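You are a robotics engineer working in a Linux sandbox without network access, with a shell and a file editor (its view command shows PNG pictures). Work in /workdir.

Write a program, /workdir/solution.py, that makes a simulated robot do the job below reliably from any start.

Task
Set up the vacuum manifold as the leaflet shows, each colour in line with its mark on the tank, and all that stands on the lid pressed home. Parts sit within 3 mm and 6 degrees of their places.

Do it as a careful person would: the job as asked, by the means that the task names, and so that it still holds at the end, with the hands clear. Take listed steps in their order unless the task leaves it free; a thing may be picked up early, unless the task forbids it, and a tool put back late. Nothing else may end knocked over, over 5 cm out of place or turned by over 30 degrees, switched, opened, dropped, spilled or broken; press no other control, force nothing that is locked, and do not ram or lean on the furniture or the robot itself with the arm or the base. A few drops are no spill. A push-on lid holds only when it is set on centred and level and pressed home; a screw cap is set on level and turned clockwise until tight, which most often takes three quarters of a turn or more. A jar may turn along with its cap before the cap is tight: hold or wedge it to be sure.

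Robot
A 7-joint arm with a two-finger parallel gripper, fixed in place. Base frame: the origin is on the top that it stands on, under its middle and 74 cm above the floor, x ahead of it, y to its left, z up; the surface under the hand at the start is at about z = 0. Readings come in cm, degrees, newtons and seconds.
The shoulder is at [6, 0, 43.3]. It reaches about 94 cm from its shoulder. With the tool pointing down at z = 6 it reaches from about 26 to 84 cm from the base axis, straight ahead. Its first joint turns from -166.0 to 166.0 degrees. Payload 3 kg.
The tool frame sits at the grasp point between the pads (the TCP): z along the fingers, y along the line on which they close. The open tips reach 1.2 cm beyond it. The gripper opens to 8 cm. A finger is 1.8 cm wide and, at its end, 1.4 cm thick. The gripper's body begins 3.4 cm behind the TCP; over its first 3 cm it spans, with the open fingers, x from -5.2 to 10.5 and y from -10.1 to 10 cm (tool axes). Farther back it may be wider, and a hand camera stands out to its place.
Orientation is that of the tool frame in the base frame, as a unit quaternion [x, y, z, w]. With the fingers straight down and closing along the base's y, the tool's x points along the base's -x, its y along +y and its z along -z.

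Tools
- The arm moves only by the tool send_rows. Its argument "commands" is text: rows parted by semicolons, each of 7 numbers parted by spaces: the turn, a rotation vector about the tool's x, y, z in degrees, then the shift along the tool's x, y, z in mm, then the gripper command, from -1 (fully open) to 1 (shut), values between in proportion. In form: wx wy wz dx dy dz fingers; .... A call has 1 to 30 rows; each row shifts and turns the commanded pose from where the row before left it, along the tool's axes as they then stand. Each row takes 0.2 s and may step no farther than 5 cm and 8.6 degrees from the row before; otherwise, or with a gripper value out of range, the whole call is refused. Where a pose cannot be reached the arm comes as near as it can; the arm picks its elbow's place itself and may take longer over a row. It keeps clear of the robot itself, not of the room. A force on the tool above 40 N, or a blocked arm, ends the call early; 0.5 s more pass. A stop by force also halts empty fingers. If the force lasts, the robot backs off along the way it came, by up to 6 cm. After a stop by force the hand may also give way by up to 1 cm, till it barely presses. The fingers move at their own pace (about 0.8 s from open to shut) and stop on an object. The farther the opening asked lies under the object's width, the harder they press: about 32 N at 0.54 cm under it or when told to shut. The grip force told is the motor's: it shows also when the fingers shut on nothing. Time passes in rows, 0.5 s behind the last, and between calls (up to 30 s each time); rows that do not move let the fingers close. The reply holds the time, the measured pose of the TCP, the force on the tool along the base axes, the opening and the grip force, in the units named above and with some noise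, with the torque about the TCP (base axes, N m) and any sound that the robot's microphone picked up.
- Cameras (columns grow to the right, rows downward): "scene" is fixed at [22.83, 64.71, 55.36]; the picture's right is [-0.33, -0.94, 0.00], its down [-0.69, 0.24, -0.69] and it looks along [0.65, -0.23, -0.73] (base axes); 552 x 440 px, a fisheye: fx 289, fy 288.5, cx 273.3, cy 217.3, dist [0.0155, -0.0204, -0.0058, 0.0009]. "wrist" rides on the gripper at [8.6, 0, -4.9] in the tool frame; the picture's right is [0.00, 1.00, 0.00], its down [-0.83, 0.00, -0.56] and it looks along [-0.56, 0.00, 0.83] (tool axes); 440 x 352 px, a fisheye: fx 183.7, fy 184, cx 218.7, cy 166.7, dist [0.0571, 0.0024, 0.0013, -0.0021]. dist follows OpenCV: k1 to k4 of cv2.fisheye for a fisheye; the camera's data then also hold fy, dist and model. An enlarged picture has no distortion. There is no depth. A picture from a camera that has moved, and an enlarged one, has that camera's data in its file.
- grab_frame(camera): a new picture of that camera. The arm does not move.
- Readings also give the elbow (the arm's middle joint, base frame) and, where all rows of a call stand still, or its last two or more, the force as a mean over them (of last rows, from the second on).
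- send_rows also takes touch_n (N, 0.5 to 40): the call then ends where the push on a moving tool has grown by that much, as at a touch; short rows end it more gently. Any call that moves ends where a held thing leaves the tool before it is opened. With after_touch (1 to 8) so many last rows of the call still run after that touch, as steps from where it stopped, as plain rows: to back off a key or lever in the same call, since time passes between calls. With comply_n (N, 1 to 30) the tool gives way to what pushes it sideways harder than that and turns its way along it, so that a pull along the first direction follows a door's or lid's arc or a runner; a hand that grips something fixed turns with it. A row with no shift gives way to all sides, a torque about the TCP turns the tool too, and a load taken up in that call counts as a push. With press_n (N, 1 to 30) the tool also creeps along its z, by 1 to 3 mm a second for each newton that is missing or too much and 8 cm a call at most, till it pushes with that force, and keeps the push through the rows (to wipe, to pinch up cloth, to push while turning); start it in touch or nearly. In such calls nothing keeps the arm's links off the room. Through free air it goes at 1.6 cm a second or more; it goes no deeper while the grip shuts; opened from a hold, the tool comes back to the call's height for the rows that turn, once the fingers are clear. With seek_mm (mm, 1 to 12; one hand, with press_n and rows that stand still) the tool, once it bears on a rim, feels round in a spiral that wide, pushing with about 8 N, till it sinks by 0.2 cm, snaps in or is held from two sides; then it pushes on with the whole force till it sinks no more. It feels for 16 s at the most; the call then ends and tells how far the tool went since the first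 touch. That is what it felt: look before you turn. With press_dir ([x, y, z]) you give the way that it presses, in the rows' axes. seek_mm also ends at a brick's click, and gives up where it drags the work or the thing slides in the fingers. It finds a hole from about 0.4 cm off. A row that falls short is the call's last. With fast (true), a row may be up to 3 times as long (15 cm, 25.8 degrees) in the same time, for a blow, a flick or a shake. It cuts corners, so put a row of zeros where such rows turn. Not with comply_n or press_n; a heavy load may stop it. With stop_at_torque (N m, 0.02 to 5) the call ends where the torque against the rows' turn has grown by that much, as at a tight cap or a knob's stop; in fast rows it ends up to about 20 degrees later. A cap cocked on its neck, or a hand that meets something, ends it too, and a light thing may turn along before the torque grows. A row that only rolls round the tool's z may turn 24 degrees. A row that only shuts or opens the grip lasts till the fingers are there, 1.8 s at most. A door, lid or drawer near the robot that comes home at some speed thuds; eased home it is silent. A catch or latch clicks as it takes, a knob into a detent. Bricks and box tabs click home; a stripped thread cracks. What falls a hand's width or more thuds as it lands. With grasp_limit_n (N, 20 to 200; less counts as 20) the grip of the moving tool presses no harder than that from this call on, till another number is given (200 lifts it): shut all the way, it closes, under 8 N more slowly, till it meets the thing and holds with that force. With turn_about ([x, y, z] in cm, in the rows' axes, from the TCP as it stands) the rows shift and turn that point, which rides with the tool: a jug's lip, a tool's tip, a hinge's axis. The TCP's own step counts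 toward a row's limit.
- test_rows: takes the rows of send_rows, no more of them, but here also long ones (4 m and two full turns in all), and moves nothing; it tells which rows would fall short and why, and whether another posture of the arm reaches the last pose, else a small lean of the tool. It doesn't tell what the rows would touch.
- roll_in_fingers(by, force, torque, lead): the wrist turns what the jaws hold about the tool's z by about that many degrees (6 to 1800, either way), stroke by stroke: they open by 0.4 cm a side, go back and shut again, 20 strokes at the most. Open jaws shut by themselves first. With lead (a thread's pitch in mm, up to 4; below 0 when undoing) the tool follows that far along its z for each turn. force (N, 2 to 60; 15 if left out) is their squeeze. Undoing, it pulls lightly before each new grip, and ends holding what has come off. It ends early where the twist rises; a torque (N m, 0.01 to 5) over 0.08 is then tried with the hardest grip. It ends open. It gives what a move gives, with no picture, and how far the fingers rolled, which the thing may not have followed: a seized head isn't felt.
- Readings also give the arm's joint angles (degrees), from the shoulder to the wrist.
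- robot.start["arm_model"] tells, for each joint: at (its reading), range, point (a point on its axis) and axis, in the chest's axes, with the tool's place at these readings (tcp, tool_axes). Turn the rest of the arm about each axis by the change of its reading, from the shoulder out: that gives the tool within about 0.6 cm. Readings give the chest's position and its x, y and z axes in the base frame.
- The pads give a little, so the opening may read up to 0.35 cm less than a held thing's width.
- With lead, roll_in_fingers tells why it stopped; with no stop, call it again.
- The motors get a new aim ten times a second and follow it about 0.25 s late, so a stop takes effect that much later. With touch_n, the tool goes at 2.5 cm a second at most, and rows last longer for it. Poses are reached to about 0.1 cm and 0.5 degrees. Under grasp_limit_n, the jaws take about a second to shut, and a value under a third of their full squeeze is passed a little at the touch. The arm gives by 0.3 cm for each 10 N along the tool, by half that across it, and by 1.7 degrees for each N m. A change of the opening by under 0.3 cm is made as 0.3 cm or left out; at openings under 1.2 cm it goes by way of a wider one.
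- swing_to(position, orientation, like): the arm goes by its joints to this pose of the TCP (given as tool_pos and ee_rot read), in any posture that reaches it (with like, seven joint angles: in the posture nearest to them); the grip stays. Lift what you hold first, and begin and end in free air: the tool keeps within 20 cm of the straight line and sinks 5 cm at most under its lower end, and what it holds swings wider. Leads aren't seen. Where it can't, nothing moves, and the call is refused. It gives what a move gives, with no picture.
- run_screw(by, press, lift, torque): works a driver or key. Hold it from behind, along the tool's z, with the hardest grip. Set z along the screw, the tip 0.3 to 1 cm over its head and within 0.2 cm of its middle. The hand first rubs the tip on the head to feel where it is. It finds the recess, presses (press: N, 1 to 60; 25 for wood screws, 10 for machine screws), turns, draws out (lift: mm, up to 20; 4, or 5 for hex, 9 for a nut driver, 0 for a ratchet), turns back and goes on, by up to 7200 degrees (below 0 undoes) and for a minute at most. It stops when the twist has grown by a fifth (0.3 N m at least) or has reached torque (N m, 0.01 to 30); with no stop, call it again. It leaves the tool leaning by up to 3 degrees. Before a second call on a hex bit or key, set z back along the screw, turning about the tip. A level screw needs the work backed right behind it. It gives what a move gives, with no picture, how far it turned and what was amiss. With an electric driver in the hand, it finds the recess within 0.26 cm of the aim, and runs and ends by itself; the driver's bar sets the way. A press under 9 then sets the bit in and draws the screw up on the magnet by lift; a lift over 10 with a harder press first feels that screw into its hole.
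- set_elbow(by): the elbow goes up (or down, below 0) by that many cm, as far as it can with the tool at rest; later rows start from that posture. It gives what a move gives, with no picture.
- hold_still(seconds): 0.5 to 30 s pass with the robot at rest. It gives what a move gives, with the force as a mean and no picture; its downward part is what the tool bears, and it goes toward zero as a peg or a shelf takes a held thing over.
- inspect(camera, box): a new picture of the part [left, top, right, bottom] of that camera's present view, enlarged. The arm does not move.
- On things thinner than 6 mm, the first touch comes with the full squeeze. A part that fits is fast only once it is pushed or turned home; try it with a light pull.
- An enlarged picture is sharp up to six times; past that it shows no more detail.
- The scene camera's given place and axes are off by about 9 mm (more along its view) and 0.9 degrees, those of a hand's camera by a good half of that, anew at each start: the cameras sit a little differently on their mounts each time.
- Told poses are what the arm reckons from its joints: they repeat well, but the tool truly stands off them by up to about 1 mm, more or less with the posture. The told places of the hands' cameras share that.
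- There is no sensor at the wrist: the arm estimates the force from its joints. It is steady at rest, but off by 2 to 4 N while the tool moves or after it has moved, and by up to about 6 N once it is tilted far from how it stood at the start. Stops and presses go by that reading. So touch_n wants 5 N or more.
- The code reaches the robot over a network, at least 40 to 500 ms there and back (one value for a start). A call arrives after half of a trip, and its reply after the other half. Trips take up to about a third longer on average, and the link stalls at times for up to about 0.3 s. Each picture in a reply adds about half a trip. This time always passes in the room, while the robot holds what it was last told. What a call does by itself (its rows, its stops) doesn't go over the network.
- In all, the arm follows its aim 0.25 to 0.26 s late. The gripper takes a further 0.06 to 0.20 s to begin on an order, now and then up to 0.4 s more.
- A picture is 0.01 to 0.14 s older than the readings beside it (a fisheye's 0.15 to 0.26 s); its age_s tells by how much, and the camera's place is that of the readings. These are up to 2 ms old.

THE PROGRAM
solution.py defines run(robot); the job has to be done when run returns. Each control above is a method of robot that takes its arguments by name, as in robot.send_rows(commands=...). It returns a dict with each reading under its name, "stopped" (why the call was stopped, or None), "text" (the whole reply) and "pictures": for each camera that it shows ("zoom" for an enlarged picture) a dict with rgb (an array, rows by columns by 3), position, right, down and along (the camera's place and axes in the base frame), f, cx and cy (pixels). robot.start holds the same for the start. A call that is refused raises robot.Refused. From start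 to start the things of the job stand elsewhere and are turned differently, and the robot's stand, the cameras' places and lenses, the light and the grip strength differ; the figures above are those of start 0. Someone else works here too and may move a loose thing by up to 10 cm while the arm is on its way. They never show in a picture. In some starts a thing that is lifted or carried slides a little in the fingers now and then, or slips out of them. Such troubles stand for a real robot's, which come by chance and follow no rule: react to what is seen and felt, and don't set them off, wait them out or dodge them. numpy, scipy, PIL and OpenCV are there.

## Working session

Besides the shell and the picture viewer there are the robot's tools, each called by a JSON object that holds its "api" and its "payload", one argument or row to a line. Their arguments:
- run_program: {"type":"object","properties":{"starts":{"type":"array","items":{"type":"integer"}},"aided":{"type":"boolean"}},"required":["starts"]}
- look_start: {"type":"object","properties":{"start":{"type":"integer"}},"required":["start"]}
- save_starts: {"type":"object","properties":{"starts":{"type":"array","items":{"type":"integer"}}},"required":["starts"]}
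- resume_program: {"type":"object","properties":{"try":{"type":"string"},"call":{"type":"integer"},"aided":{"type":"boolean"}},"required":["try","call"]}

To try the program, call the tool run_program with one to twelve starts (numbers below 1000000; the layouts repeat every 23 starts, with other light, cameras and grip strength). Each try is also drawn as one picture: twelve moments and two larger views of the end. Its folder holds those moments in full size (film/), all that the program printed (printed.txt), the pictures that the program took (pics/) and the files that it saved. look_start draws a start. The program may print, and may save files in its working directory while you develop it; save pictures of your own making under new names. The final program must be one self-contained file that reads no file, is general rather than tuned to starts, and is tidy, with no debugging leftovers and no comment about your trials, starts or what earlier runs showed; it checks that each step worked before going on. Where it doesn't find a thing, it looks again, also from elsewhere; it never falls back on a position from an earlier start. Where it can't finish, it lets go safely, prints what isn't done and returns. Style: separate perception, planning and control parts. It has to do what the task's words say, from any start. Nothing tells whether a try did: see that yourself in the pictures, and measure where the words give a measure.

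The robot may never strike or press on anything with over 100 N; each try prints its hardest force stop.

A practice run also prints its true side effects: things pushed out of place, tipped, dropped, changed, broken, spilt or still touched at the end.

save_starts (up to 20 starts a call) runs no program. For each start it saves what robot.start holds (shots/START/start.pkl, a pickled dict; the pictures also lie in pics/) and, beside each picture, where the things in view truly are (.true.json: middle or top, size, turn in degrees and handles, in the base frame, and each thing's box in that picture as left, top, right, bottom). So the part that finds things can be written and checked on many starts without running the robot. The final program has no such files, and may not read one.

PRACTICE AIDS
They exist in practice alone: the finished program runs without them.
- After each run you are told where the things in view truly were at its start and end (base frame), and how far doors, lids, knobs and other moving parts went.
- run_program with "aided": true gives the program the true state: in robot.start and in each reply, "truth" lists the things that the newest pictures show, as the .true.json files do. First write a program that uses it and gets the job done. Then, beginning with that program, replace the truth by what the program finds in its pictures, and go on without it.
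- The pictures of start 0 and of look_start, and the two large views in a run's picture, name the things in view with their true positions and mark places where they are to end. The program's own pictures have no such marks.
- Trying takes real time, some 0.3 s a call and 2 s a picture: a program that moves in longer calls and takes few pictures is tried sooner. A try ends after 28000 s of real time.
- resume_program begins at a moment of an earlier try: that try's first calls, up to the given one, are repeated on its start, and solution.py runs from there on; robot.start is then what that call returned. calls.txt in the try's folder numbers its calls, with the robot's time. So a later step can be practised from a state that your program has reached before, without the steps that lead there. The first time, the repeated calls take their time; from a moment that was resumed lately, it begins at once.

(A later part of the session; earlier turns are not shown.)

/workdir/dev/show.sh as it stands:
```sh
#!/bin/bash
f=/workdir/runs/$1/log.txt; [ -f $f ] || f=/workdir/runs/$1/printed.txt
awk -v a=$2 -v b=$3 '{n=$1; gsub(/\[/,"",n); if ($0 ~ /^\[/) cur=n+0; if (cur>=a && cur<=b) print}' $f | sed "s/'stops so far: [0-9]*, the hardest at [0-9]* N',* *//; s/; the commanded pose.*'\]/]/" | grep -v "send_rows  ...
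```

{"api": "run_program", "payload": {
  "starts": [32,34,38,39,30,41,42,43,44,45,46,47],
  "aided": true
}}

```text
start 32: the program ran to its end; ended at 773 s after 532 calls; force stops 0; side effects: none; picture: runs/024_start32/film.png
truly, at the start (base frame, cm): manifold tank middle [51.8, -6.4, 4.3], turned -173.0 degrees; vial carrier middle [82.0, -6.2, 3.2], turned 159.0 degrees; manifold lid middle [22.7, -12.4, 1.9], turned 166.0 degrees; red vial middle [67.5, 10.2, 3.3], turned -176.0 degrees; yellow vial middle [77.4, 11.0, 3.3], turned -176.0 degrees; green vial middle [62.5, 9.9, 3.3], turned -176.0 degrees; blue vial middle [72.5, 10.6, 3.3], turned -176.0 degrees; red tap middle [72.0, 16.4, 2.9], turned -176.0 degrees; red cartridge middle [30.0, 10.0, 4.3], turned 161.0 degrees; yellow tap middle [62.1, 15.6, 2.9], turned -176.0 degrees; yellow cartridge middle [39.4, 6.7, 4.3], turned 161.0 degrees; green tap middle [77.0, 16.7, 2.9], turned -176.0 degrees; green cartridge middle [34.7, 8.4, 4.3], turned 161.0 degrees; blue tap middle [67.0, 16.0, 2.9], turned -176.0 degrees; blue cartridge middle [44.1, 5.1, 4.3], turned 161.0 degrees; black stopper middle [41.2, 11.9, 2.3], turned 161.0 degrees
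truly, at the end (base frame, cm): manifold tank middle [51.9, -6.4, 4.3], turned -173.0 degrees; vial carrier middle [53.0, -6.3, 4.4], turned -174.0 degrees; manifold lid middle [52.7, -6.3, 9.9], turned -173.0 degrees; red tap middle [59.5, -5.2, 11.7], turned -173.0 degrees; red cartridge middle [59.5, -5.5, 16.1], turned -174.0 degrees; yellow tap middle [56.3, -5.6, 11.7], turned -173.0 degrees; yellow cartridge middle [56.3, -5.9, 16.1], turned -173.0 degrees; green tap middle [49.1, -6.4, 11.7], turned -174.0 degrees; green cartridge middle [49.2, -6.7, 16.1], turned -173.0 degrees; blue tap middle [46.0, -6.8, 11.7], turned -173.0 degrees; blue cartridge middle [46.0, -7.1, 16.1], turned -151.0 degrees; black stopper middle [62.7, -5.1, 11.1], turned 141.0 degrees; black stopper middle [42.8, -7.4, 11.1], turned 111.0 degrees; vacuum gauge middle [52.7, -6.3, 12.6], turned -174.0 degrees; leaflet middle [45.1, -35.1, 13.3], turned 179.0 degrees; cartridge holder middle [38.0, 10.1, 0.9], turned 161.0 degrees
snaps 11 events 22

start 34: the program ran to its end; ended at 1004 s after 693 calls; force stops 0; side effects: none; picture: runs/024_start34/film.png
truly, at the start (base frame, cm): manifold tank middle [53.0, -7.3, 4.3], turned 178.0 degrees; vial carrier middle [81.5, -9.5, 3.2], turned 171.0 degrees; manifold lid middle [23.1, -12.5, 1.9], turned 171.0 degrees; red vial middle [65.9, 7.2, 3.3], turned 164.0 degrees; yellow vial middle [75.5, 4.5, 3.3], turned 164.0 degrees; green vial middle [61.1, 8.6, 3.3], turned 164.0 degrees; blue vial middle [70.7, 5.9, 3.3], turned 164.0 degrees; red tap middle [72.3, 11.4, 2.9], turned 164.0 degrees; red cartridge middle [29.0, 8.0, 4.3], turned 162.0 degrees; yellow tap middle [62.6, 14.2, 2.9],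 turned 164.0 degrees; yellow cartridge middle [38.5, 5.0, 4.3], turned 162.0 degrees; green tap middle [77.1, 10.1, 2.9], turned 164.0 degrees; green cartridge middle [33.8, 6.5, 4.3], turned 162.0 degrees; blue tap middle [67.5, 12.8, 2.9], turned 164.0 degrees; blue cartridge middle [43.3, 3.4, 4.3], turned 162.0 degrees; black stopper middle [45.0, 8.7, 2.3], turned 162.0 degrees
truly, at the end (base frame, cm): manifold tank middle [53.0, -7.3, 4.3], turned 178.0 degrees; vial carrier middle [54.0, -7.3, 4.4], turned 178.0 degrees; manifold lid middle [54.2, -7.2, 9.9], turned 178.0 degrees; red tap middle [61.0, -7.1, 11.7], turned 177.0 degrees; red cartridge middle [61.0, -7.4, 16.1], turned 178.0 degrees; yellow tap middle [57.8, -7.0, 11.7], turned 176.0 degrees; yellow cartridge middle [57.8, -7.3, 16.1], turned 176.0 degrees; green tap middle [50.6, -6.8, 11.7], turned 178.0 degrees; green cartridge middle [50.6, -7.1, 16.1], turned 178.0 degrees; blue tap middle [47.4, -6.7, 11.7], turned 179.0 degrees; blue cartridge middle [47.9, 3.0, 1.9], turned 71.0 degrees; black stopper middle [64.2, -7.5, 11.1], turned 132.0 degrees; black stopper middle [44.2, -6.9, 11.1], turned 102.0 degrees; vacuum gauge middle [54.2, -7.2, 12.6], turned 178.0 degrees; cartridge holder middle [37.0, 8.3, 0.9], turned 162.0 degrees; vial holder middle [69.0, 9.2, 0.9], turned 164.0 degrees
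snaps 10 events 43

start 38: the program ran to its end; ended at 14 s after 18 calls; force stops 0; side effects: none; picture: runs/024_start38/film.png
truly, at the start (base frame, cm): manifold tank middle [19.0, 52.5, 4.3], turned -96.0 degrees; vial carrier middle [18.4, 81.1, 3.2], turned -65.0 degrees; manifold lid middle [20.3, 21.3, 1.9], turned -68.0 degrees; red vial middle [3.5, 64.0, 3.3], turned -63.0 degrees; yellow vial middle [-1.1, 72.9, 3.3], turned -63.0 degrees; green vial middle [5.8, 59.6, 3.3], turned -63.0 degrees; blue vial middle [1.2, 68.5, 3.3], turned -63.0 degrees; red tap middle [-3.9, 65.8, 2.9], turned -63.0 degrees; red cartridge middle [7.0, 32.1, 4.3], turned -74.0 degrees; yellow tap middle [0.6, 56.9, 2.9], turned -63.0 degrees; yellow cartridge middle [4.3, 41.7, 4.3], turned -74.0 degrees; green tap middle [-6.2, 70.3, 2.9], turned -63.0 degrees; green cartridge middle [5.6, 36.9, 4.3], turned -74.0 degrees; blue tap middle [-1.7, 61.4, 2.9], turned -63.0 degrees; blue cartridge middle [2.9, 46.6, 4.3], turned -74.0 degrees; black stopper middle [-2.4, 45.1, 2.3], turned -74.0 degrees
truly, at the end (base frame, cm): manifold tank middle [19.0, 52.5, 4.3], turned -96.0 degrees; vial carrier middle [18.4, 81.1, 3.2], turned -65.0 degrees; manifold lid middle [20.3, 21.3, 1.9], turned -68.0 degrees; red vial middle [3.5, 64.0, 3.3], turned -63.0 degrees; yellow vial middle [-1.1, 72.9, 3.3], turned -63.0 degrees; green vial middle [5.8, 59.6, 3.3], turned -63.0 degrees; blue vial middle [1.2, 68.5, 3.3], turned -63.0 degrees; red tap middle [-3.9, 65.8, 2.9], turned -63.0 degrees; red cartridge middle [7.0, 32.1, 4.3], turned -74.0 degrees; yellow tap middle [0.6, 56.9, 2.9], turned -63.0 degrees; yellow cartridge middle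 [4.3, 41.7, 4.3], turned -74.0 degrees; green tap middle [-6.2, 70.3, 2.9], turned -63.0 degrees; green cartridge middle [5.6, 36.9, 4.3], turned -74.0 degrees; blue tap middle [-1.7, 61.4, 2.9], turned -63.0 degrees; blue cartridge middle [2.9, 46.6, 4.3], turned -74.0 degrees; black stopper middle [-2.4, 45.1, 2.3], turned -74.0 degrees
snaps 0 events 7

start 39: the program ran to its end; ended at 1169 s after 874 calls; force stops 0; side effects: none; picture: runs/024_start39/film.png
truly, at the start (base frame, cm): manifold tank middle [41.3, -36.3, 4.3], turned 136.0 degrees; vial carrier middle [59.4, -59.7, 3.2], turned 137.0 degrees; manifold lid middle [23.7, -14.8, 1.9], turned 133.0 degrees; red vial middle [64.8, -41.9, 3.3], turned 121.0 degrees; yellow vial middle [69.9, -50.5, 3.3], turned 121.0 degrees; green vial middle [62.2, -37.6, 3.3], turned 121.0 degrees; blue vial middle [67.3, -46.2, 3.3], turned 121.0 degrees; red tap middle [72.3, -43.2, 2.9], turned 121.0 degrees; red cartridge middle [33.0, -5.4, 4.3], turned 123.0 degrees; yellow tap middle [67.2, -34.6, 2.9], turned 121.0 degrees; yellow cartridge middle [38.3, -13.8, 4.3], turned 123.0 degrees; green tap middle [74.8, -47.5, 2.9], turned 121.0 degrees; green cartridge middle [35.6, -9.6, 4.3], turned 123.0 degrees; blue tap middle [69.7, -38.9, 2.9], turned 121.0 degrees; blue cartridge middle [41.0, -18.1, 4.3], turned 123.0 degrees; black stopper middle [45.7, -15.1, 2.3], turned 123.0 degrees
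truly, at the end (base frame, cm): manifold tank middle [41.3, -36.4, 4.3], turned 136.0 degrees; vial carrier middle [42.1, -37.2, 4.4], turned 136.0 degrees; manifold lid middle [41.8, -37.1, 9.9], turned 136.0 degrees; red tap middle [47.0, -41.6, 11.7], turned 136.0 degrees; red cartridge middle [46.8, -41.8, 16.1], turned 136.0 degrees; yellow tap middle [44.6, -39.4, 11.7], turned 137.0 degrees; yellow cartridge middle [44.4, -39.6, 16.1], turned 135.0 degrees; green tap middle [39.4, -34.4, 11.7], turned 137.0 degrees; green cartridge middle [39.2, -34.6, 16.1], turned 137.0 degrees; blue tap middle [35.0, -36.0, 10.2], turned 8.0 degrees; blue cartridge middle [41.0, -18.1, 4.3], turned 122.0 degrees; black stopper middle [49.1, -44.0, 11.1], turned 91.0 degrees; black stopper middle [34.6, -30.2, 11.1], turned 59.0 degrees; vacuum gauge middle [41.8, -37.1, 12.6], turned 136.0 degrees; cartridge holder middle [39.3, -10.3, 0.9], turned 123.0 degrees
snaps 9 events 69

start 30: the program ran to its end; ended at 504 s after 322 calls; force stops 0; side effects: none; picture: runs/024_start30/film.png
truly, at the start (base frame, cm): manifold tank middle [51.7, -19.4, 4.3], turned 161.0 degrees; vial carrier middle [80.6, -27.8, 3.2], turned -144.0 degrees; manifold lid middle [21.4, -18.6, 1.9], turned -148.0 degrees; red vial middle [70.3, -4.1, 3.3], turned -168.0 degrees; yellow vial middle [80.1, -2.0, 3.3], turned -168.0 degrees; green vial middle [65.4, -5.1, 3.3], turned -168.0 degrees; blue vial middle [75.2, -3.0, 3.3], turned -168.0 degrees; red tap middle [74.0, 2.6, 2.9], turned -168.0 degrees; red cartridge middle [28.4, -4.7, 4.3], turned -171.0 degrees; yellow tap middle [64.2, 0.5, 2.9], turned -168.0 degrees; yellow cartridge middle [38.2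, -3.1, 4.3], turned -171.0 degrees; green tap middle [78.9, 3.7, 2.9], turned -168.0 degrees; green cartridge middle [33.3, -3.9, 4.3], turned -171.0 degrees; blue tap middle [69.1, 1.6, 2.9], turned -168.0 degrees; blue cartridge middle [43.2, -2.3, 4.3], turned -171.0 degrees; black stopper middle [42.3, 3.2, 2.3], turned -171.0 degrees
truly, at the end (base frame, cm): manifold tank middle [51.7, -19.4, 4.3], turned 161.0 degrees; vial carrier middle [52.8, -19.7, 4.4], turned 161.0 degrees; manifold lid middle [52.6, -19.6, 9.9], turned 161.0 degrees; red tap middle [74.0, 2.6, 2.9], turned -168.0 degrees; red cartridge middle [28.4, -4.7, 4.3], turned -171.0 degrees; yellow tap middle [64.2, 0.5, 2.9], turned -168.0 degrees; yellow cartridge middle [38.2, -3.1, 4.3], turned -171.0 degrees; green tap middle [78.9, 3.7, 2.9], turned -168.0 degrees; green cartridge middle [33.3, -3.9, 4.3], turned -171.0 degrees; blue tap middle [69.1, 1.6, 2.9], turned -168.0 degrees; blue cartridge middle [43.2, -2.3, 4.3], turned -171.0 degrees; black stopper middle [42.3, 3.2, 2.3], turned -171.0 degrees; black stopper middle [37.4, 2.3, 2.3], turned -171.0 degrees; vacuum gauge middle [18.6, -1.0, 1.4], turned 140.0 degrees; leaflet middle [46.7, -42.5, 13.3], turned -178.0 degrees; cartridge holder middle [35.3, -0.8, 0.9], turned -171.0 degrees
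snaps 0 events 17

start 41: the program ran to its end; ended at 968 s after 648 calls; force stops 0; side effects: none; picture: runs/024_start41/film.png
truly, at the start (base frame, cm): manifold tank middle [39.9, -37.3, 4.3], turned 130.0 degrees; vial carrier middle [63.2, -58.0, 3.2], turned 133.0 degrees; manifold lid middle [17.0, -21.2, 1.9], turned 133.0 degrees; red vial middle [58.6, -33.7, 3.3], turned 143.0 degrees; yellow vial middle [66.5, -39.7, 3.3], turned 143.0 degrees; green vial middle [54.6, -30.7, 3.3], turned 143.0 degrees; blue vial middle [62.5, -36.7, 3.3], turned 143.0 degrees; red tap middle [66.0, -32.1, 2.9], turned 143.0 degrees; red cartridge middle [38.8, -8.5, 4.3], turned 104.0 degrees; yellow tap middle [58.0, -26.1, 2.9], turned 143.0 degrees; yellow cartridge middle [41.2, -18.2, 4.3], turned 104.0 degrees; green tap middle [70.0, -35.1, 2.9], turned 143.0 degrees; green cartridge middle [40.0, -13.3, 4.3], turned 104.0 degrees; blue tap middle [62.0, -29.1, 2.9], turned 143.0 degrees; blue cartridge middle [42.3, -23.0, 4.3], turned 104.0 degrees; black stopper middle [47.7, -21.7, 2.3], turned 104.0 degrees
truly, at the end (base frame, cm): manifold tank middle [39.9, -37.3, 4.3], turned 130.0 degrees; vial carrier middle [40.7, -38.2, 4.4], turned 130.0 degrees; manifold lid middle [40.7, -38.1, 9.9], turned 130.0 degrees; red tap middle [45.3, -43.1, 11.7], turned 130.0 degrees; red cartridge middle [45.1, -43.3, 16.1], turned 128.0 degrees; yellow cartridge middle [43.0, -40.8, 16.1], turned 131.0 degrees; green tap middle [38.6, -35.1, 11.7], turned 130.0 degrees; green cartridge middle [36.9, -21.7, 1.5], turned -81.0 degrees; blue tap middle [36.6, -32.6, 11.7], turned 130.0 degrees; blue cartridge middle [42.3, -23.0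, 4.3], turned 104.0 degrees; black stopper middle [47.1, -45.8, 11.1], turned 84.0 degrees; black stopper middle [34.3, -30.4, 11.1], turned 54.0 degrees; vacuum gauge middle [40.7, -38.1, 12.6], turned 130.0 degrees; cartridge holder middle [43.2, -15.1, 0.9], turned 104.0 degrees; vial holder middle [62.2, -33.0, 0.9], turned 143.0 degrees
snaps 9 events 40

start 42: the program ran to its end; ended at 677 s after 462 calls; force stops 0; side effects: none; picture: runs/024_start42/film.png
truly, at the start (base frame, cm): manifold tank middle [41.2, -32.3, 4.3], turned 134.0 degrees; vial carrier middle [66.4, -50.7, 3.2], turned 132.0 degrees; manifold lid middle [22.3, -9.7, 1.9], turned 135.0 degrees; red vial middle [67.7, -36.5, 3.3], turned 154.0 degrees; yellow vial middle [76.7, -40.9, 3.3], turned 154.0 degrees; green vial middle [63.2, -34.3, 3.3], turned 154.0 degrees; blue vial middle [72.2, -38.7, 3.3], turned 154.0 degrees; red tap middle [74.7, -33.5, 2.9], turned 154.0 degrees; red cartridge middle [31.4, -4.6, 4.3], turned 133.0 degrees; yellow tap middle [65.8, -29.1, 2.9], turned 154.0 degrees; yellow cartridge middle [38.2, -11.8, 4.3], turned 133.0 degrees; green tap middle [79.2, -35.7, 2.9], turned 154.0 degrees; green cartridge middle [34.8, -8.2, 4.3], turned 133.0 degrees; blue tap middle [70.3, -31.3, 2.9], turned 154.0 degrees; blue cartridge middle [41.7, -15.5, 4.3], turned 133.0 degrees; vacuum gauge middle [36.4, -1.9, 2.6], turned 133.0 degrees
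truly, at the end (base frame, cm): manifold tank middle [41.2, -32.3, 4.3], turned 134.0 degrees; vial carrier middle [42.1, -33.1, 4.4], turned 134.0 degrees; manifold lid middle [41.9, -32.9, 9.9], turned 134.0 degrees; red cartridge middle [46.6, -37.8, 16.1], turned 134.0 degrees; yellow cartridge middle [44.4, -35.5, 16.1], turned 134.0 degrees; green tap middle [39.6, -30.1, 11.7], turned 134.0 degrees; green cartridge middle [39.4, -30.3, 16.1], turned 134.0 degrees; blue tap middle [37.4, -27.8, 11.7], turned 136.0 degrees; blue cartridge middle [37.2, -28.0, 16.1], turned 154.0 degrees; black stopper middle [35.0, -25.7, 11.1], turned 59.0 degrees; vacuum gauge middle [41.9, -32.9, 12.6], turned 134.0 degrees; leaflet middle [27.6, -54.9, 13.3], turned 130.0 degrees; cartridge holder middle [38.5, -8.1, 0.9], turned 133.0 degrees
snaps 11 events 15

start 43: the program ran to its end; ended at 997 s after 516 calls; force stops 0; side effects: none; picture: runs/024_start43/film.png
truly, at the start (base frame, cm): manifold tank middle [40.5, -35.5, 4.3], turned 135.0 degrees; vial carrier middle [60.6, -59.2, 3.2], turned 156.0 degrees; manifold lid middle [17.3, -17.4, 1.9], turned 146.0 degrees; red vial middle [62.0, -42.1, 3.3], turned 137.0 degrees; yellow vial middle [69.2, -49.0, 3.3], turned 137.0 degrees; green vial middle [58.3, -38.7, 3.3], turned 137.0 degrees; blue vial middle [65.6, -45.5, 3.3], turned 137.0 degrees; red tap middle [69.6, -41.3, 2.9], turned 137.0 degrees; red cartridge middle [29.4, -9.3, 4.3], turned 138.0 degrees; yellow tap middle [62.3, -34.5, 2.9], turned 137.0 degrees; yellow cartridge middle [36.9, -15.9, 4.3], turned 138.0 degrees; green tap middle [73.2, -44.8, 2.9], turned 137.0 degrees; green cartridge middle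 [33.1, -12.6, 4.3], turned 138.0 degrees; blue tap middle [65.9, -37.9, 2.9], turned 137.0 degrees; blue cartridge middle [40.6, -19.3, 4.3], turned 138.0 degrees; black stopper middle [44.3, -15.2, 2.3], turned 138.0 degrees
truly, at the end (base frame, cm): manifold tank middle [40.5, -35.5, 4.3], turned 135.0 degrees; vial carrier middle [41.4, -36.3, 4.4], turned 135.0 degrees; manifold lid middle [41.2, -36.1, 9.9], turned 135.0 degrees; red tap middle [46.2, -40.7, 11.8], turned 130.0 degrees; red cartridge middle [32.5, -10.6, 2.6], turned 66.0 degrees; yellow tap middle [44.0, -38.4, 11.7], turned 133.0 degrees; yellow cartridge middle [36.9, -15.9, 4.3], turned 138.0 degrees; green tap middle [38.9, -33.3, 11.7], turned 134.0 degrees; green cartridge middle [33.9, -13.5, 4.3], turned 139.0 degrees; blue tap middle [36.7, -31.0, 11.7], turned 135.0 degrees; blue cartridge middle [40.6, -19.3, 4.3], turned 138.0 degrees; black stopper middle [48.3, -43.2, 11.1], turned 90.0 degrees; black stopper middle [34.2, -28.9, 11.1], turned 59.0 degrees; vacuum gauge middle [41.2, -36.1, 12.6], turned 134.0 degrees; cartridge holder middle [36.8, -12.2, 0.9], turned 138.0 degrees
snaps 6 events 26

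start 44: the program ran to its end; ended at 880 s after 523 calls; force stops 0; side effects: none; picture: runs/024_start44/film.png
truly, at the start (base frame, cm): manifold tank middle [43.8, 32.4, 4.3], turned -143.0 degrees; vial carrier middle [63.4, 51.5, 3.2], turned -142.0 degrees; manifold lid middle [26.5, 7.5, 1.9], turned -115.0 degrees; red vial middle [44.9, 56.3, 3.3], turned -161.0 degrees; yellow vial middle [54.4, 59.5, 3.3], turned -161.0 degrees; green vial middle [40.2, 54.6, 3.3], turned -161.0 degrees; blue vial middle [49.7, 57.9, 3.3], turned -161.0 degrees; red tap middle [47.8, 63.4, 2.9], turned -161.0 degrees; red cartridge middle [13.3, 28.8, 4.3], turned -157.0 degrees; yellow tap middle [38.3, 60.1, 2.9], turned -161.0 degrees; yellow cartridge middle [22.5, 32.7, 4.3], turned -157.0 degrees; green tap middle [52.5, 65.0, 2.9], turned -161.0 degrees; green cartridge middle [17.9, 30.8, 4.3], turned -157.0 degrees; blue tap middle [43.1, 61.7, 2.9], turned -161.0 degrees; blue cartridge middle [27.1, 34.7, 4.3], turned -157.0 degrees; black stopper middle [25.0, 39.7, 2.3], turned -157.0 degrees
truly, at the end (base frame, cm): manifold tank middle [43.8, 32.4, 4.3], turned -143.0 degrees; vial carrier middle [44.7, 33.1, 4.4], turned -143.0 degrees; manifold lid middle [44.8, 33.1, 9.9], turned -143.0 degrees; red tap middle [50.1, 37.4, 11.7], turned -143.0 degrees; red cartridge middle [16.8, 28.1, 2.6], turned -86.0 degrees; yellow tap middle [47.5, 35.5, 11.7], turned -143.0 degrees; yellow cartridge middle [22.5, 32.7, 4.3], turned -157.0 degrees; green tap middle [41.8, 31.2, 11.7], turned -143.0 degrees; green cartridge middle [18.0, 30.8, 4.3], turned -157.0 degrees; blue tap middle [39.2, 29.3, 11.7], turned -144.0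 degrees; blue cartridge middle [27.1, 34.6, 4.3], turned -157.0 degrees; black stopper middle [52.8, 39.1, 11.1], turned 172.0 degrees; black stopper middle [36.8, 27.1, 11.1], turned 141.0 degrees; vacuum gauge middle [44.8, 33.1, 12.6], turned -143.0 degrees; cartridge holder middle [19.2, 34.3, 0.9], turned -157.0 degrees
snaps 7 events 25

start 45: the program ran to its end; ended at 979 s after 650 calls; force stops 1, the hardest at 40 N; side effects: none; picture: runs/024_start45/film.png
truly, at the start (base frame, cm): manifold tank middle [39.7, -34.9, 4.3], turned 147.0 degrees; vial carrier middle [57.2, -57.6, 3.2], turned 127.0 degrees; manifold lid middle [14.8, -20.4, 1.9], turned 138.0 degrees; red vial middle [66.3, -45.5, 3.3], turned 165.0 degrees; yellow vial middle [75.9, -48.2, 3.3], turned 165.0 degrees; green vial middle [61.4, -44.2, 3.3], turned 165.0 degrees; blue vial middle [71.1, -46.9, 3.3], turned 165.0 degrees; red tap middle [72.6, -41.3, 2.9], turned 165.0 degrees; red cartridge middle [30.3, -3.3, 4.3], turned 138.0 degrees; yellow tap middle [62.9, -38.7, 2.9], turned 165.0 degrees; yellow cartridge middle [37.8, -10.0, 4.3], turned 138.0 degrees; green tap middle [77.4, -42.6, 2.9], turned 165.0 degrees; green cartridge middle [34.0, -6.7, 4.3], turned 138.0 degrees; blue tap middle [67.8, -40.0, 2.9], turned 165.0 degrees; blue cartridge middle [41.5, -13.4, 4.3], turned 138.0 degrees; black stopper middle [45.1, -9.3, 2.3], turned 138.0 degrees
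truly, at the end (base frame, cm): manifold tank middle [39.7, -34.9, 4.3], turned 147.0 degrees; vial carrier middle [40.5, -35.5, 4.4], turned 147.0 degrees; manifold lid middle [40.4, -35.5, 9.9], turned 147.0 degrees; red tap middle [46.2, -38.9, 11.7], turned 147.0 degrees; red cartridge middle [46.1, -39.2, 16.1], turned 147.0 degrees; yellow tap middle [43.5, -37.2, 11.7], turned 147.0 degrees; yellow cartridge middle [43.4, -37.4, 16.1], turned 147.0 degrees; green tap middle [37.5, -33.3, 11.7], turned 147.0 degrees; green cartridge middle [37.3, -33.6, 16.1], turned 147.0 degrees; blue tap middle [34.8, -31.6, 11.7], turned 148.0 degrees; blue cartridge middle [34.6, -31.8, 16.1], turned 148.0 degrees; black stopper middle [48.8, -40.9, 11.1], turned 102.0 degrees; black stopper middle [32.0, -30.1, 11.1], turned 71.0 degrees; vacuum gauge middle [40.4, -35.5, 12.6], turned 147.0 degrees; leaflet middle [29.6, -58.2, 13.3], turned 143.0 degrees; cartridge holder middle [37.7, -6.3, 0.9], turned 138.0 degrees
snaps 11 events 34

start 46: the program ran to its end; ended at 912 s after 533 calls; force stops 0; side effects: none; picture: runs/024_start46/film.png
truly, at the start (base frame, cm): manifold tank middle [52.8, -19.4, 4.3], turned -165.0 degrees; vial carrier middle [82.7, -25.5, 3.2], turned -178.0 degrees; manifold lid middle [21.1, -21.6, 1.9], turned 151.0 degrees; red vial middle [67.2, -1.8, 3.3], turned 159.0 degrees; yellow vial middle [76.5, -5.4, 3.3], turned 159.0 degrees; green vial middle [62.5, -0.1, 3.3], turned 159.0 degrees; blue vial middle [71.8, -3.6, 3.3], turned 159.0 degrees; red tap middle [73.9, 1.8, 2.9], turned 159.0 degrees; red cartridge middle [28.3, -5.2, 4.3], turned -165.0 degrees; yellow tap middle [64.6, 5.3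, 2.9], turned 159.0 degrees; yellow cartridge middle [37.9, -2.6, 4.3], turned -165.0 degrees; green tap middle [78.6, 0.0, 2.9], turned 159.0 degrees; green cartridge middle [33.1, -3.9, 4.3], turned -165.0 degrees; blue tap middle [69.2, 3.6, 2.9], turned 159.0 degrees; blue cartridge middle [42.7, -1.4, 4.3], turned -165.0 degrees; black stopper middle [41.3, 4.0, 2.3], turned -165.0 degrees
truly, at the end (base frame, cm): manifold tank middle [52.9, -19.4, 4.3], turned -165.0 degrees; vial carrier middle [53.9, -19.2, 4.4], turned -165.0 degrees; manifold lid middle [53.8, -19.2, 9.9], turned -165.0 degrees; red tap middle [60.3, -17.2, 11.8], turned -178.0 degrees; red cartridge middle [28.2, -5.2, 4.3], turned -165.0 degrees; yellow tap middle [57.2, -18.1, 11.7], turned -165.0 degrees; yellow cartridge middle [37.9, -2.6, 4.3], turned -165.0 degrees; green tap middle [50.2, -19.9, 11.7], turned -165.0 degrees; green cartridge middle [33.1, -3.9, 4.3], turned -165.0 degrees; blue tap middle [47.1, -20.7, 11.7], turned -165.0 degrees; blue cartridge middle [42.7, -1.4, 4.3], turned -165.0 degrees; black stopper middle [63.4, -16.7, 11.1], turned 149.0 degrees; black stopper middle [44.1, -21.8, 11.1], turned 120.0 degrees; vacuum gauge middle [53.8, -19.2, 12.6], turned -165.0 degrees; cartridge holder middle [34.8, -0.6, 0.9], turned -165.0 degrees
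snaps 6 events 26

start 47: the program ran to its end; ended at 933 s after 697 calls; force stops 0; side effects: none; picture: runs/024_start47/film.png
truly, at the start (base frame, cm): manifold tank middle [35.3, -40.5, 4.3], turned 132.0 degrees; vial carrier middle [57.8, -62.8, 3.2], turned 132.0 degrees; manifold lid middle [8.7, -24.1, 1.9], turned 139.0 degrees; red vial middle [54.3, -40.8, 3.3], turned 120.0 degrees; yellow vial middle [59.2, -49.5, 3.3], turned 120.0 degrees; green vial middle [51.8, -36.5, 3.3], turned 120.0 degrees; blue vial middle [56.8, -45.2, 3.3], turned 120.0 degrees; red tap middle [61.8, -42.3, 2.9], turned 120.0 degrees; red cartridge middle [32.7, -17.5, 4.3], turned 124.0 degrees; yellow tap middle [56.9, -33.6, 2.9], turned 120.0 degrees; yellow cartridge middle [38.3, -25.8, 4.3], turned 124.0 degrees; green tap middle [64.3, -46.7, 2.9], turned 120.0 degrees; green cartridge middle [35.5, -21.6, 4.3], turned 124.0 degrees; blue tap middle [59.3, -38.0, 2.9], turned 120.0 degrees; blue cartridge middle [41.1, -29.9, 4.3], turned 124.0 degrees; vacuum gauge middle [38.1, -15.6, 2.6], turned 124.0 degrees
truly, at the end (base frame, cm): manifold tank middle [35.3, -40.6, 4.3], turned 132.0 degrees; vial carrier middle [36.0, -41.4, 4.4], turned 133.0 degrees; manifold lid middle [36.0, -41.2, 9.9], turned 132.0 degrees; red tap middle [40.8, -46.0, 11.7], turned 131.0 degrees; red cartridge middle [40.6, -46.2, 16.1], turned 132.0 degrees; yellow tap middle [38.7, -43.7, 11.7], turned 132.0 degrees; yellow cartridge middle [38.5, -43.9, 16.1], turned 156.0 degrees; green tap middle [33.8, -38.4, 11.7], turned 131.0 degrees; green cartridge middle [33.6, -38.5, 16.1], turned 133.0 degrees; blue tap middle [31.7, -36.0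, 11.7], turned 132.0 degrees; blue cartridge middle [31.5, -36.2, 16.1], turned -161.0 degrees; black stopper middle [42.8, -48.6, 11.1], turned 87.0 degrees; black stopper middle [29.3, -33.8, 11.1], turned 55.0 degrees; vacuum gauge middle [36.0, -41.2, 12.6], turned 132.0 degrees; leaflet middle [19.5, -59.7, 13.3], turned 135.0 degrees; cartridge holder middle [39.2, -22.1, 0.9], turned 124.0 degrees
snaps 11 events 46
```

```bash
cd /workdir; for s in 32 42 30 38 46; do echo == $s; cat runs/024_start$s/events.txt | cut -c1-170; done
```

```text
== 32
175 slid stopper [ 0.03  0.03 -0.18  0.82 -0.81  0.  ]
254 sought tap True [-0.11 -0.07  0.16]
353 sought cartridge False [-0.49 -0.07  1.12]
354 Trying again, because the red cartridge did not go in.
358 slid red cartridge [-0.21 -0.    0.04 -0.01  2.01 -0.  ]
364 sought cartridge True [0.   0.   0.37]
397 sought cartridge False [-0.29 -0.01  1.23]
398 Trying again, because the yellow cartridge did not go in.
402 slid yellow cartridge [ 0.2   0.   -0.01  0.   -2.24 -0.  ]
420 sought cartridge False [-0.42 -0.05  1.16]
421 Trying again, because the yellow cartridge did not go in.
425 slid yellow cartridge [ 0.15  0.    0.02  0.   -1.61 -0.  ]
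431 sought cartridge True [0.03 0.02 0.34]
465 sought cartridge False [-0.33 -0.06  1.2 ]
466 Trying again, because the green cartridge did not go in.
470 slid green cartridge [ 0.24  0.   -0.    0.   -2.64 -0.01]
476 sought cartridge True [-0.04 -0.02  0.33]
509 sought cartridge False [-0.42  0.01  1.14]
510 Trying again, because the blue cartridge did not go in.
514 slid blue cartridge [ 0.   -0.    0.02 -0.13 -0.23 -0.  ]
526 sought cartridge True [-0.09 -0.    0.34]
530 The manifold is set up.
== 42
159    TRUE turn gauge [ 0.1   0.04 -0.25] yaw 0.4 tilt 0/0.0
352 sought cartridge False [-0.32  0.28  1.06]
353 Trying again, because the red cartridge did not go in.
358 slid red cartridge [-0.11  0.    0.02  0.    1.16 -0.  ]
367 sought cartridge True [ 0.13 -0.09  0.29]
388 sought cartridge True [-0.01 -0.03  0.3 ]
410 sought cartridge True [-0.05 -0.    0.37]
412 heard: pop [-29.4, 14.1, -11.8, 143.9, 6.4, 26.5, -0.2]
413 Trying again, because the green cartridge did not go in.
417 slid green cartridge [ 0.02  0.   -0.04  0.   -0.13 -0.  ]
443 sought cartridge True [ 0.07 -0.04  0.29]
445 heard: pop [-23.7, 10.2, -16.3, 152.2, 8.9, 18.3, -1.9]
446 Trying again, because the blue cartridge did not go in.
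451 slid blue cartridge [-0.03  0.01  0.03  0.07  0.25 -0.  ]
460 The manifold is set up.
== 30
141 stopped in row 8: the held thing left the tool [19.5, 6.7, -12.5, 169.1, 62.2, 19.1, -168.7]
141 Trying again, because it slipped out of the fingers.
148 not right gauge  0.90 n 350 [ 0.1  -0.04  0.03  0.   -0.    0.11]
175 Trying again, because the camera cannot be brought over the place.
180 not right gauge  0.89 n 336 [ 0.01  0.01  0.01 -0.   -0.   -0.02]
207 Trying again, because the camera cannot be brought over the place.
212 not right gauge  0.90 n 353 [-0.01 -0.    0.03 -0.   -0.   -0.01]
220 Trying again, because the camera cannot be brought over the place.
226 not right gauge  0.90 n 347 [ 0.01  0.    0.02 -0.   -0.    0.  ]
240 Trying again, because the camera cannot be brought over the place.
245 not right gauge  0.89 n 345 [-0.   -0.    0.02 -0.   -0.    0.01]
271 Trying again, because the camera cannot be brought over the place.
276 not right gauge  0.88 n 338 [-0.02  0.01  0.02 -0.   -0.   -0.  ]
290 Trying again, because the camera cannot be brought over the place.
295 not right gauge  0.89 n 346 [ 0.02 -0.01  0.02 -0.   -0.   -0.03]
321 Trying again, because the camera cannot be brought over the place.
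321 Stopped, because the gauge could not be put in its place. Not in place: gauge, stopper, stopper, red tap, yellow tap, green tap, blue tap, red cartridge, yellow
== 38
3 out of reach, approached as far as the arm can: row 8 (row 8: the arm  [-4.7, -76.6, 76.0, 104.1, 77.9, 106.1, 35.0]
3 Looking again, because the arm fell short of its aim.
6 out of reach, approached as far as the arm can: row 1 (row 1: the arm  [-4.7, -76.7, 76.0, 104.1, 77.9, 106.1, 35.1]
6 Looking again, because the arm fell short of its aim.
9 out of reach, approached as far as the arm can: row 1 (row 1: the arm  [-4.7, -76.7, 76.0, 104.1, 77.9, 106.0, 35.1]
9 Looking again, because the arm fell short of its aim.
9 Stopped, because the bench could not be surveyed. Not in place: all parts.
== 46
256 twist yellow tap -4.7
356 heard: pop [-21.5, 23.8, 3.3, 127.7, 8.5, 22.4, -41.1]
362 sought cartridge False [-0.37 -0.    1.14]
363 Trying again, because the red cartridge did not go in.
367 slid red cartridge [ 0.01  0.   -0.01  0.   -0.69 -0.  ]
385 sought cartridge False [-0.39 -0.09  1.19]
386 Trying again, because the red cartridge did not go in.
390 slid red cartridge [-0.   -0.    0.01 -0.    0.03  0.  ]
408 sought cartridge False [-0.32 -0.02  1.2 ]
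409 Trying again, because the red cartridge did not go in.
413 slid red cartridge [-0.02 -0.    0.01 -0.    0.01  0.  ]
431 sought cartridge False [-0.39 -0.07  1.22]
432 Trying again, because the red cartridge did not go in.
436 slid red cartridge [ 0.01  0.   -0.03  0.   -0.   -0.  ]
454 sought cartridge False [-0.42 -0.06  1.22]
455 Trying again, because the red cartridge did not go in.
459 slid red cartridge [ 0.03 -0.    0.01  0.   -0.07 -0.  ]
477 sought cartridge False [-0.39 -0.12  1.23]
478 Trying again, because the red cartridge did not go in.
482 slid red cartridge [-0.04 -0.   -0.   -0.    0.18  0.  ]
500 sought cartridge False [-0.43 -0.07  1.18]
501 Trying again, because the red cartridge did not go in.
505 slid red cartridge [ 0.01  0.   -0.    0.   -0.07 -0.  ]
523 sought cartridge False [-0.36 -0.19  1.18]
524 Trying again, because the red cartridge did not go in.
524 Stopped, because the red cartridge could not be put in its place. Not in place: red cartridge, yellow cartridge, green cartridge, blue cartridge.
```

```bash
cd /workdir; dev/show.sh 024_start32 325 368; dev/show.sh 024_start42 395 425; dev/show.sh 024_start46 335 364
```

```text
[327 516]    fit locate cartridge tray sup 0.81 n 189 [-0.04 -0.    0.05  0.   -0.   -0.09]
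[330 521]    fit see_held red cartridge sup 0.67 n 95 [0.01 0.05 0.   0.06 0.25 0.14]
[330 521]    SEE note_grip red cartridge step [0.01 0.05 0.   0.06 0.25 0.14] foot [0.03 0.05 0.01]
[334 529]    fit locate lid sup 0.74 n 256 [-0.04 -0.01 -0.07  0.   -0.   -0.14]
[335 529]    fit see_held red cartridge sup 0.64 n 93 [-0.01 -0.06  0.02  0.02  0.07 -0.01]
[335 529]    SEE locate_held red cartridge step [-0.01 -0.06  0.02  0.02  0.07 -0.01] foot [-0.   -0.07  0.02]
[335 529]    TRUE held red cartridge [ 0.07 -0.1   0.08] yaw -0.5 tilt 0/0.1
[337 532]    fit locate lid sup 0.73 n 485 [ 0.01 -0.   -0.02  0.   -0.   -0.02]
[338 532]    fit see_held red cartridge sup 0.66 n 94 [-0.   -0.05  0.    0.05  0.07  0.04]
[338 532]    SEE locate_held red cartridge step [-0.   -0.05  0.    0.05  0.07  0.04] foot [ 0.   -0.06  0.  ]
[338 532]    TRUE held red cartridge [ 0.11 -0.11  0.02] yaw 0.1 tilt 0/0.1
[338 532]    lower cartridge home [59.7  -5.51 18.35]
[340 535]       ~  ['stopped in row 6: TOUCH'] [59.71, -5.5, 18.99] F [-1.0, -0.8, 3.7] op 1.56
[343 538]       ~  ['stopped in row 6: TOUCH'] [59.82, -5.52, 18.99] F [-0.4, -0.3, 2.8] op 1.56
[346 542]       ~  ['stopped in row 6: TOUCH'] [59.69, -5.48, 18.99] F [1.0, -0.4, 2.7] op 1.56
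[349 545]       ~  ['stopped in row 4: TOUCH'] [59.92, -5.51, 19.13] F [1.0, -1.1, 0.9] op 1.56
[352 548]       ~  ['stopped in row 6: TOUCH'] [59.46, -5.53, 18.96] F [0.1, -0.7, 3.0] op 1.56
[353 549]    LOWERED cartridge False [-0.49 -0.07  1.12] [0.6, -0.4, 1.3]
[353 549] EVENT sought cartridge False [-0.49 -0.07  1.12]
[354 550] PRINT Trying again, because the red cartridge did not go in.
[357 553]    fit locate lid sup 0.72 n 254 [ 0.04 -0.03 -0.04  0.   -0.    0.05]
[358 553]    fit see_held red cartridge sup 0.67 n 94 [-0.03 -0.06  0.03  0.   -0.01 -0.03]
[358 553]    SEE locate_held red cartridge step [-0.02 -0.06 -0.04 -0.   -2.01 -0.03] foot [-0.21 -0.05 -0.07]
[358 553]    TRUE held red cartridge [ 0.04 -0.16  0.07] yaw -0.4 tilt 2/0.1
[358 553]    TRUE held-after red cartridge [ 0.13 -0.16  0.12] yaw -0.4 tilt 2/2.1
[358 553] EVENT slid red cartridge [-0.21 -0.    0.04 -0.01  2.01 -0.  ]
[360 556]    fit locate lid sup 0.71 n 463 [ 0.02 -0.   -0.02  0.   -0.   -0.03]
[361 556]    fit see_held red cartridge sup 0.68 n 94 [ 0.01  0.03  0.01 -0.01  0.11  0.01]
[361 556]    SEE locate_held red cartridge step [-0.    0.03  0.08 -0.01  0.11  0.01] foot [0.01 0.03 0.08]
[361 556]    TRUE held red cartridge [ 0.1  -0.11  0.09] yaw -1.1 tilt 0/0.1
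[361 556]    lower cartridge home [59.62 -5.49 18.31]
[363 560]       ~  ['stopped in row 7: TOUCH'] [59.65, -5.5, 18.85] F [0.0, 1.6, -0.6] op 1.56
[364 561]       ~ 10 [] [59.62, -5.49, 18.68] F [-1.1, 1.8, 10.2] op 1.56
[364 561]    LOWERED cartridge True [0.   0.   0.37] [-1.1, 1.8, 10.2]
[364 561] EVENT sought cartridge True [0.   0.   0.37]
[365 563]       ~ 20 ['heard: snap'] [59.6, -5.47, 18.28] F [-0.8, 0.3, 21.1] op 1.56
[366 564]       ~ 2 [] [59.58, -5.48, 18.3] F [2.4, 0.9, 1.8] op 1.56
[368 567] GRASP yellow cartridge [34.17 11.46  6.55 30.58 -0.  ] ways 11 11
[395 587]    fit locate cartridge tray sup 0.82 n 162 [0.01 0.03 0.03 0.   0.   0.01]
[398 592]    fit see_held green cartridge sup 0.51 n 88 [-0.02  0.04  0.04 -0.14  0.01 -0.14]
[398 592]    SEE note_grip green cartridge step [-0.02  0.04  0.04 -0.14  0.01 -0.14] foot [-0.01  0.06  0.04]
[401 598] SWING [-37.6, -7.7, 21.9, 153.5, 8.4, 37.2, 23.8] [-17.0, -7.1, 0.6, 153.5, 3.7, 36.9, 27.2] [ 0.02 -0.01  0.01] None
[403 601]    fit locate lid sup 0.89 n 258 [ 0.04 -0.04 -0.07  0.   -0.    0.16]
[404 601]    fit see_held green cartridge sup 0.67 n 103 [ 0.01  0.05 -0.01  0.22  0.07  0.14]
[404 601]    SEE locate_held green cartridge step [ 0.01  0.05 -0.01  0.22  0.07  0.14] foot [ 0.02  0.03 -0.01]
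[404 601]    TRUE held green cartridge [0.08 0.04 0.02] yaw -0.5 tilt 0/0.4
[406 603]    fit locate lid sup 0.81 n 466 [ 0.03  0.02 -0.02 -0.    0.   -0.05]
[407 603]    fit see_held green cartridge sup 0.66 n 99 [ 0.03  0.01 -0.03  0.31  0.14  0.24]
[407 603]    SEE locate_held green cartridge step [0.02 0.01 0.04 0.31 0.14 0.24] foot [ 0.03 -0.02  0.04]
[407 603]    TRUE held green cartridge [ 0.1  -0.01  0.06] yaw 0.1 tilt 0/0.1
[407 603]    lower cartridge home [ 39.45 -30.27  18.37]
[409 606]       ~  ['stopped in row 7: TOUCH'] [39.43, -30.28, 18.91] F [1.8, -0.5, 2.3] op 1.55
[410 608]       ~ 10 [] [39.4, -30.27, 18.74] F [2.6, -0.4, 7.7] op 1.55
[410 608]    LOWERED cartridge True [-0.05 -0.    0.37] [2.6, -0.4, 7.7]
[410 608] EVENT sought cartridge True [-0.05 -0.    0.37]
[411 610]       ~ 20 ['heard: snap'] [39.39, -30.24, 18.31] F [1.1, -2.0, 18.6] op 1.55
[412 611]       ~ 2 ['heard: pop'] [39.36, -30.21, 18.33] F [1.3, -0.2, 1.6] op 1.55
[412 611] EVENT heard: pop [-29.4, 14.1, -11.8, 143.9, 6.4, 26.5, -0.2]
[413 612] PRINT Trying again, because the green cartridge did not go in.
[416 615]    fit locate lid sup 0.74 n 212 [-0.02  0.04 -0.11  0.   -0.   -0.15]
[417 615]    fit see_held green cartridge sup 0.67 n 101 [ 0.01  0.01 -0.03  0.39  0.13  0.31]
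[417 615]    SEE locate_held green cartridge step [0.   0.01 0.04 0.39 0.13 0.31] foot [ 0.02 -0.03  0.04]
[417 615]    TRUE held green cartridge [0.05 0.01 0.03] yaw 0.0 tilt 0/0.4
[417 615]    TRUE held-after green cartridge [ 0.04  0.01 -0.01] yaw 0.0 tilt 0/0.5
[417 615] EVENT slid green cartridge [ 0.02  0.   -0.04  0.   -0.13 -0.  ]
[419 618]    fit locate lid sup 0.69 n 384 [ 0.03 -0.01 -0.02  0.   -0.    0.  ]
[420 618]    fit see_held green cartridge sup 0.64 n 96 [ 0.    0.03 -0.03  0.05 -0.08  0.02]
[420 618]    SEE locate_held green cartridge step [ 0.    0.03 -0.03  0.05 -0.08  0.02] foot [-0.    0.03 -0.03]
[420 618]    TRUE held green cartridge [ 0.06 -0.   -0.03] yaw -0.5 tilt 0/0.1
[420 618]    lower cartridge home [ 39.43 -30.28  18.41]
[422 622]       ~  ['stopped in row 8: TOUCH'] [39.44, -30.29, 18.44] F [0.7, 0.8, 0.9] op 1.55
[422 622]    LOWERED cartridge True [ 0.01 -0.01  0.03] [0.7, 0.8, 0.9]
[423 624]       ~ 20 ['heard: snap'] [39.44, -30.29, 18.3] F [0.4, 1.1, 20.0] op 1.55
[424 625]       ~ 2 [] [39.43, -30.27, 18.33] F [2.6, -0.2, 0.4] op 1.55
[336 614]    fit locate cartridge tray sup 0.89 n 213 [ 0.06 -0.    0.06 -0.   -0.    0.  ]
[339 621]    fit see_held red cartridge sup 0.36 n 55 [-0.   -0.   -0.01  0.03 -0.2  -0.05]
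[339 621]    SEE note_grip red cartridge step [-0.   -0.   -0.01  0.03 -0.2  -0.05] foot [-0.02 -0.01 -0.01]
[343 633]    fit locate lid sup 0.75 n 252 [-0.02 -0.04 -0.12 -0.   -0.    0.01]
[344 633]    fit see_held red cartridge sup 0.53 n 90 [ 0.06 -0.02 -0.04 -0.03  0.64  0.03]
[344 633]    SEE locate_held red cartridge step [ 0.07 -0.02  0.03 -0.03  0.64  0.03] foot [ 0.14 -0.01  0.02]
[344 633]    TRUE held red cartridge [ 0.12  0.02 -0.01] yaw 0.2 tilt 0/0.0
[346 636]    fit locate lid sup 0.72 n 438 [ 0.    0.02 -0.04  0.   -0.    0.04]
[347 636]    fit see_held red cartridge sup 0.54 n 88 [ 0.03 -0.03 -0.04  0.08  0.54 -0.16]
[347 636]    SEE locate_held red cartridge step [ 0.04 -0.03  0.03  0.08  0.54 -0.16] foot [ 0.09 -0.04  0.03]
[347 636]    TRUE held red cartridge [0.06 0.01 0.07] yaw 0.3 tilt 0/0.1
[347 636]    lower cartridge home [ 60.38 -17.5   18.33]
[349 641]       ~  ['stopped in row 6: TOUCH'] [60.47, -17.46, 18.88] F [0.9, -0.9, 1.9] op 1.55
[352 645]       ~  ['stopped in row 6: TOUCH'] [60.47, -17.47, 18.88] F [0.1, -1.0, 2.0] op 1.55
[355 650]       ~  ['stopped in row 6: TOUCH'] [60.33, -17.51, 19.01] F [0.5, -0.1, 2.7] op 1.55
[356 651]       ~  ['heard: pop'] [60.04, -17.52, 19.42] F [0.4, -0.6, 0.5] op 1.55
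[356 651] EVENT heard: pop [-21.5, 23.8, 3.3, 127.7, 8.5, 22.4, -41.1]
[358 654]       ~  ['stopped in row 6: TOUCH'] [60.57, -17.48, 18.99] F [-0.6, -1.1, 1.6] op 1.55
[361 658]       ~  ['stopped in row 3: TOUCH'] [60.08, -17.58, 19.24] F [0.9, -0.2, 2.9] op 1.55
[362 659]    LOWERED cartridge False [-0.37 -0.    1.14] [0.4, -1.0, 0.7]
[362 659] EVENT sought cartridge False [-0.37 -0.    1.14]
[363 660] PRINT Trying again, because the red cartridge did not go in.
```

```bash
cd /workdir; dev/show.sh 024_start30 132 142; for s in 34 39 41 43 44 45 47; do echo == $s; cat runs/024_start$s/events.txt | grep -v "cartridge" | cut -c1-150 | head -14; done; cat runs/024_start38/calls.txt | head; dev/show.sh 024_start38 0 4 260
```

```text
[134 245]    fit stands_right lid sup 0.72 n 184 [ 0.07 -0.04 -0.08  0.38 -0.72  0.06]
[134 245]    TRUE seated lid [-0.13 -0.02  0.02] yaw -0.2 tilt 0/0.0
[134 245] GRASP gauge [  22.88    2.17    3.96 -112.41   16.  ] ways 17 16
[137 253]    fit locate cartridge tray sup 0.83 n 233 [-0.17 -0.01  0.05  0.   -0.   -0.07]
[140 258]    fit see_held gauge sup 0.66 n 46 [ 0.07 -0.04 -0.02 -0.15 -0.43  0.49]
[140 258]    SEE note_grip gauge step [ 0.07 -0.04 -0.02 -0.15 -0.43  0.49] foot [ 0.04 -0.02 -0.02]
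[141 261]       ~  ['stopped in row 8: the held thing left the tool'] [31.45, 1.06, 13.8] F [1.0, -0.1, 0.6] op 0.0
[141 261] EVENT stopped in row 8: the held thing left the tool [19.5, 6.7, -12.5, 169.1, 62.2, 19.1, -168.7]
[141 261] PRINT Trying again, because it slipped out of the fingers.
== 34
51    TRUE held red vial [-0.02 -0.06  0.26] yaw -0.7 tilt 1/0.3
345 heard: pop [-2.9, 27.9, -4.5, 117.6, 1.6, 46.3, -5.8]
== 39
87    TRUE held green vial [0.04 0.06 0.28] yaw -0.3 tilt 0/0.3
87 slid green vial [-0.01 -0.   -0.18  0.    0.16 -0.  ]
155 sought gauge True [-0.03  0.13  0.19]
180 slid stopper [ 0.03  0.03 -0.18  0.86 -0.87 -0.  ]
721 heard: pop [-39.4, 10.9, -6.4, 147.0, 1.2, 23.3, -3.2]
== 41
128    TRUE held lid [ 0.01 -0.13  0.09] yaw 3.6 tilt 0/0.4
128 slid lid [ 0.02  0.02 -0.22  0.17 -0.07  3.61]
252 twist yellow tap -4.0
== 43
178 slid stopper [ 0.04  0.04 -0.18  1.09 -1.08  0.  ]
501 heard: pop [-34.5, 27.4, -11.0, 118.4, 7.5, 40.7, -3.5]
== 44
== 45
129 stopped in row 2: the force on the tool passed its limit at 40 N (the  [-36.1, 46.4, -33.4, 163.0, -53.4, -26.4, -151.3]
129 Trying again, because the arm was stopped in row 2: the force on the tool passed its limit at 40 N (the readings are from after the stop).
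648 The manifold is set up.
== 47
26 stopped in row 6: the held thing left the tool [-50.2, 66.6, -0.3, 58.6, 0.9, 42.8, -2.6]
26 Trying again, because it slipped out of the fingers.
182 slid stopper [ 0.03  0.03 -0.24  0.6  -0.6   0.  ]
514 heard: pop [-50.4, 13.2, -3.6, 143.2, 1.0, 24.0, -6.6]
585 heard: pop [-46.8, 15.3, -7.0, 142.5, 5.2, 23.2, -10.1]
695 The manifold is set up.
1 1.2 s send_rows
2 2.1 s send_rows
3 5.4 s send_rows
4 6.2 s send_rows
5 7.2 s send_rows
6 8.2 s send_rows
7 9.1 s send_rows
8 10.0 s send_rows
9 11.0 s send_rows
10 11.9 s send_rows
[3 5]       ~  ["out of reach, approached as far as the arm can: row 8 (row 8: the arm would meet the robot's body; short by 1.6 cm and 5.0 degrees)"] [-16.03, 54.85, 40.02] F [-1.3, -0.2, -0.3] op 8.02
[3 5] EVENT out of reach, approached as far as the arm can: row 8 (row 8: the arm  [-4.7, -76.6, 76.0, 104.1, 77.9, 106.1, 35.0]
[3 5] PRINT Looking again, because the arm fell short of its aim.
```

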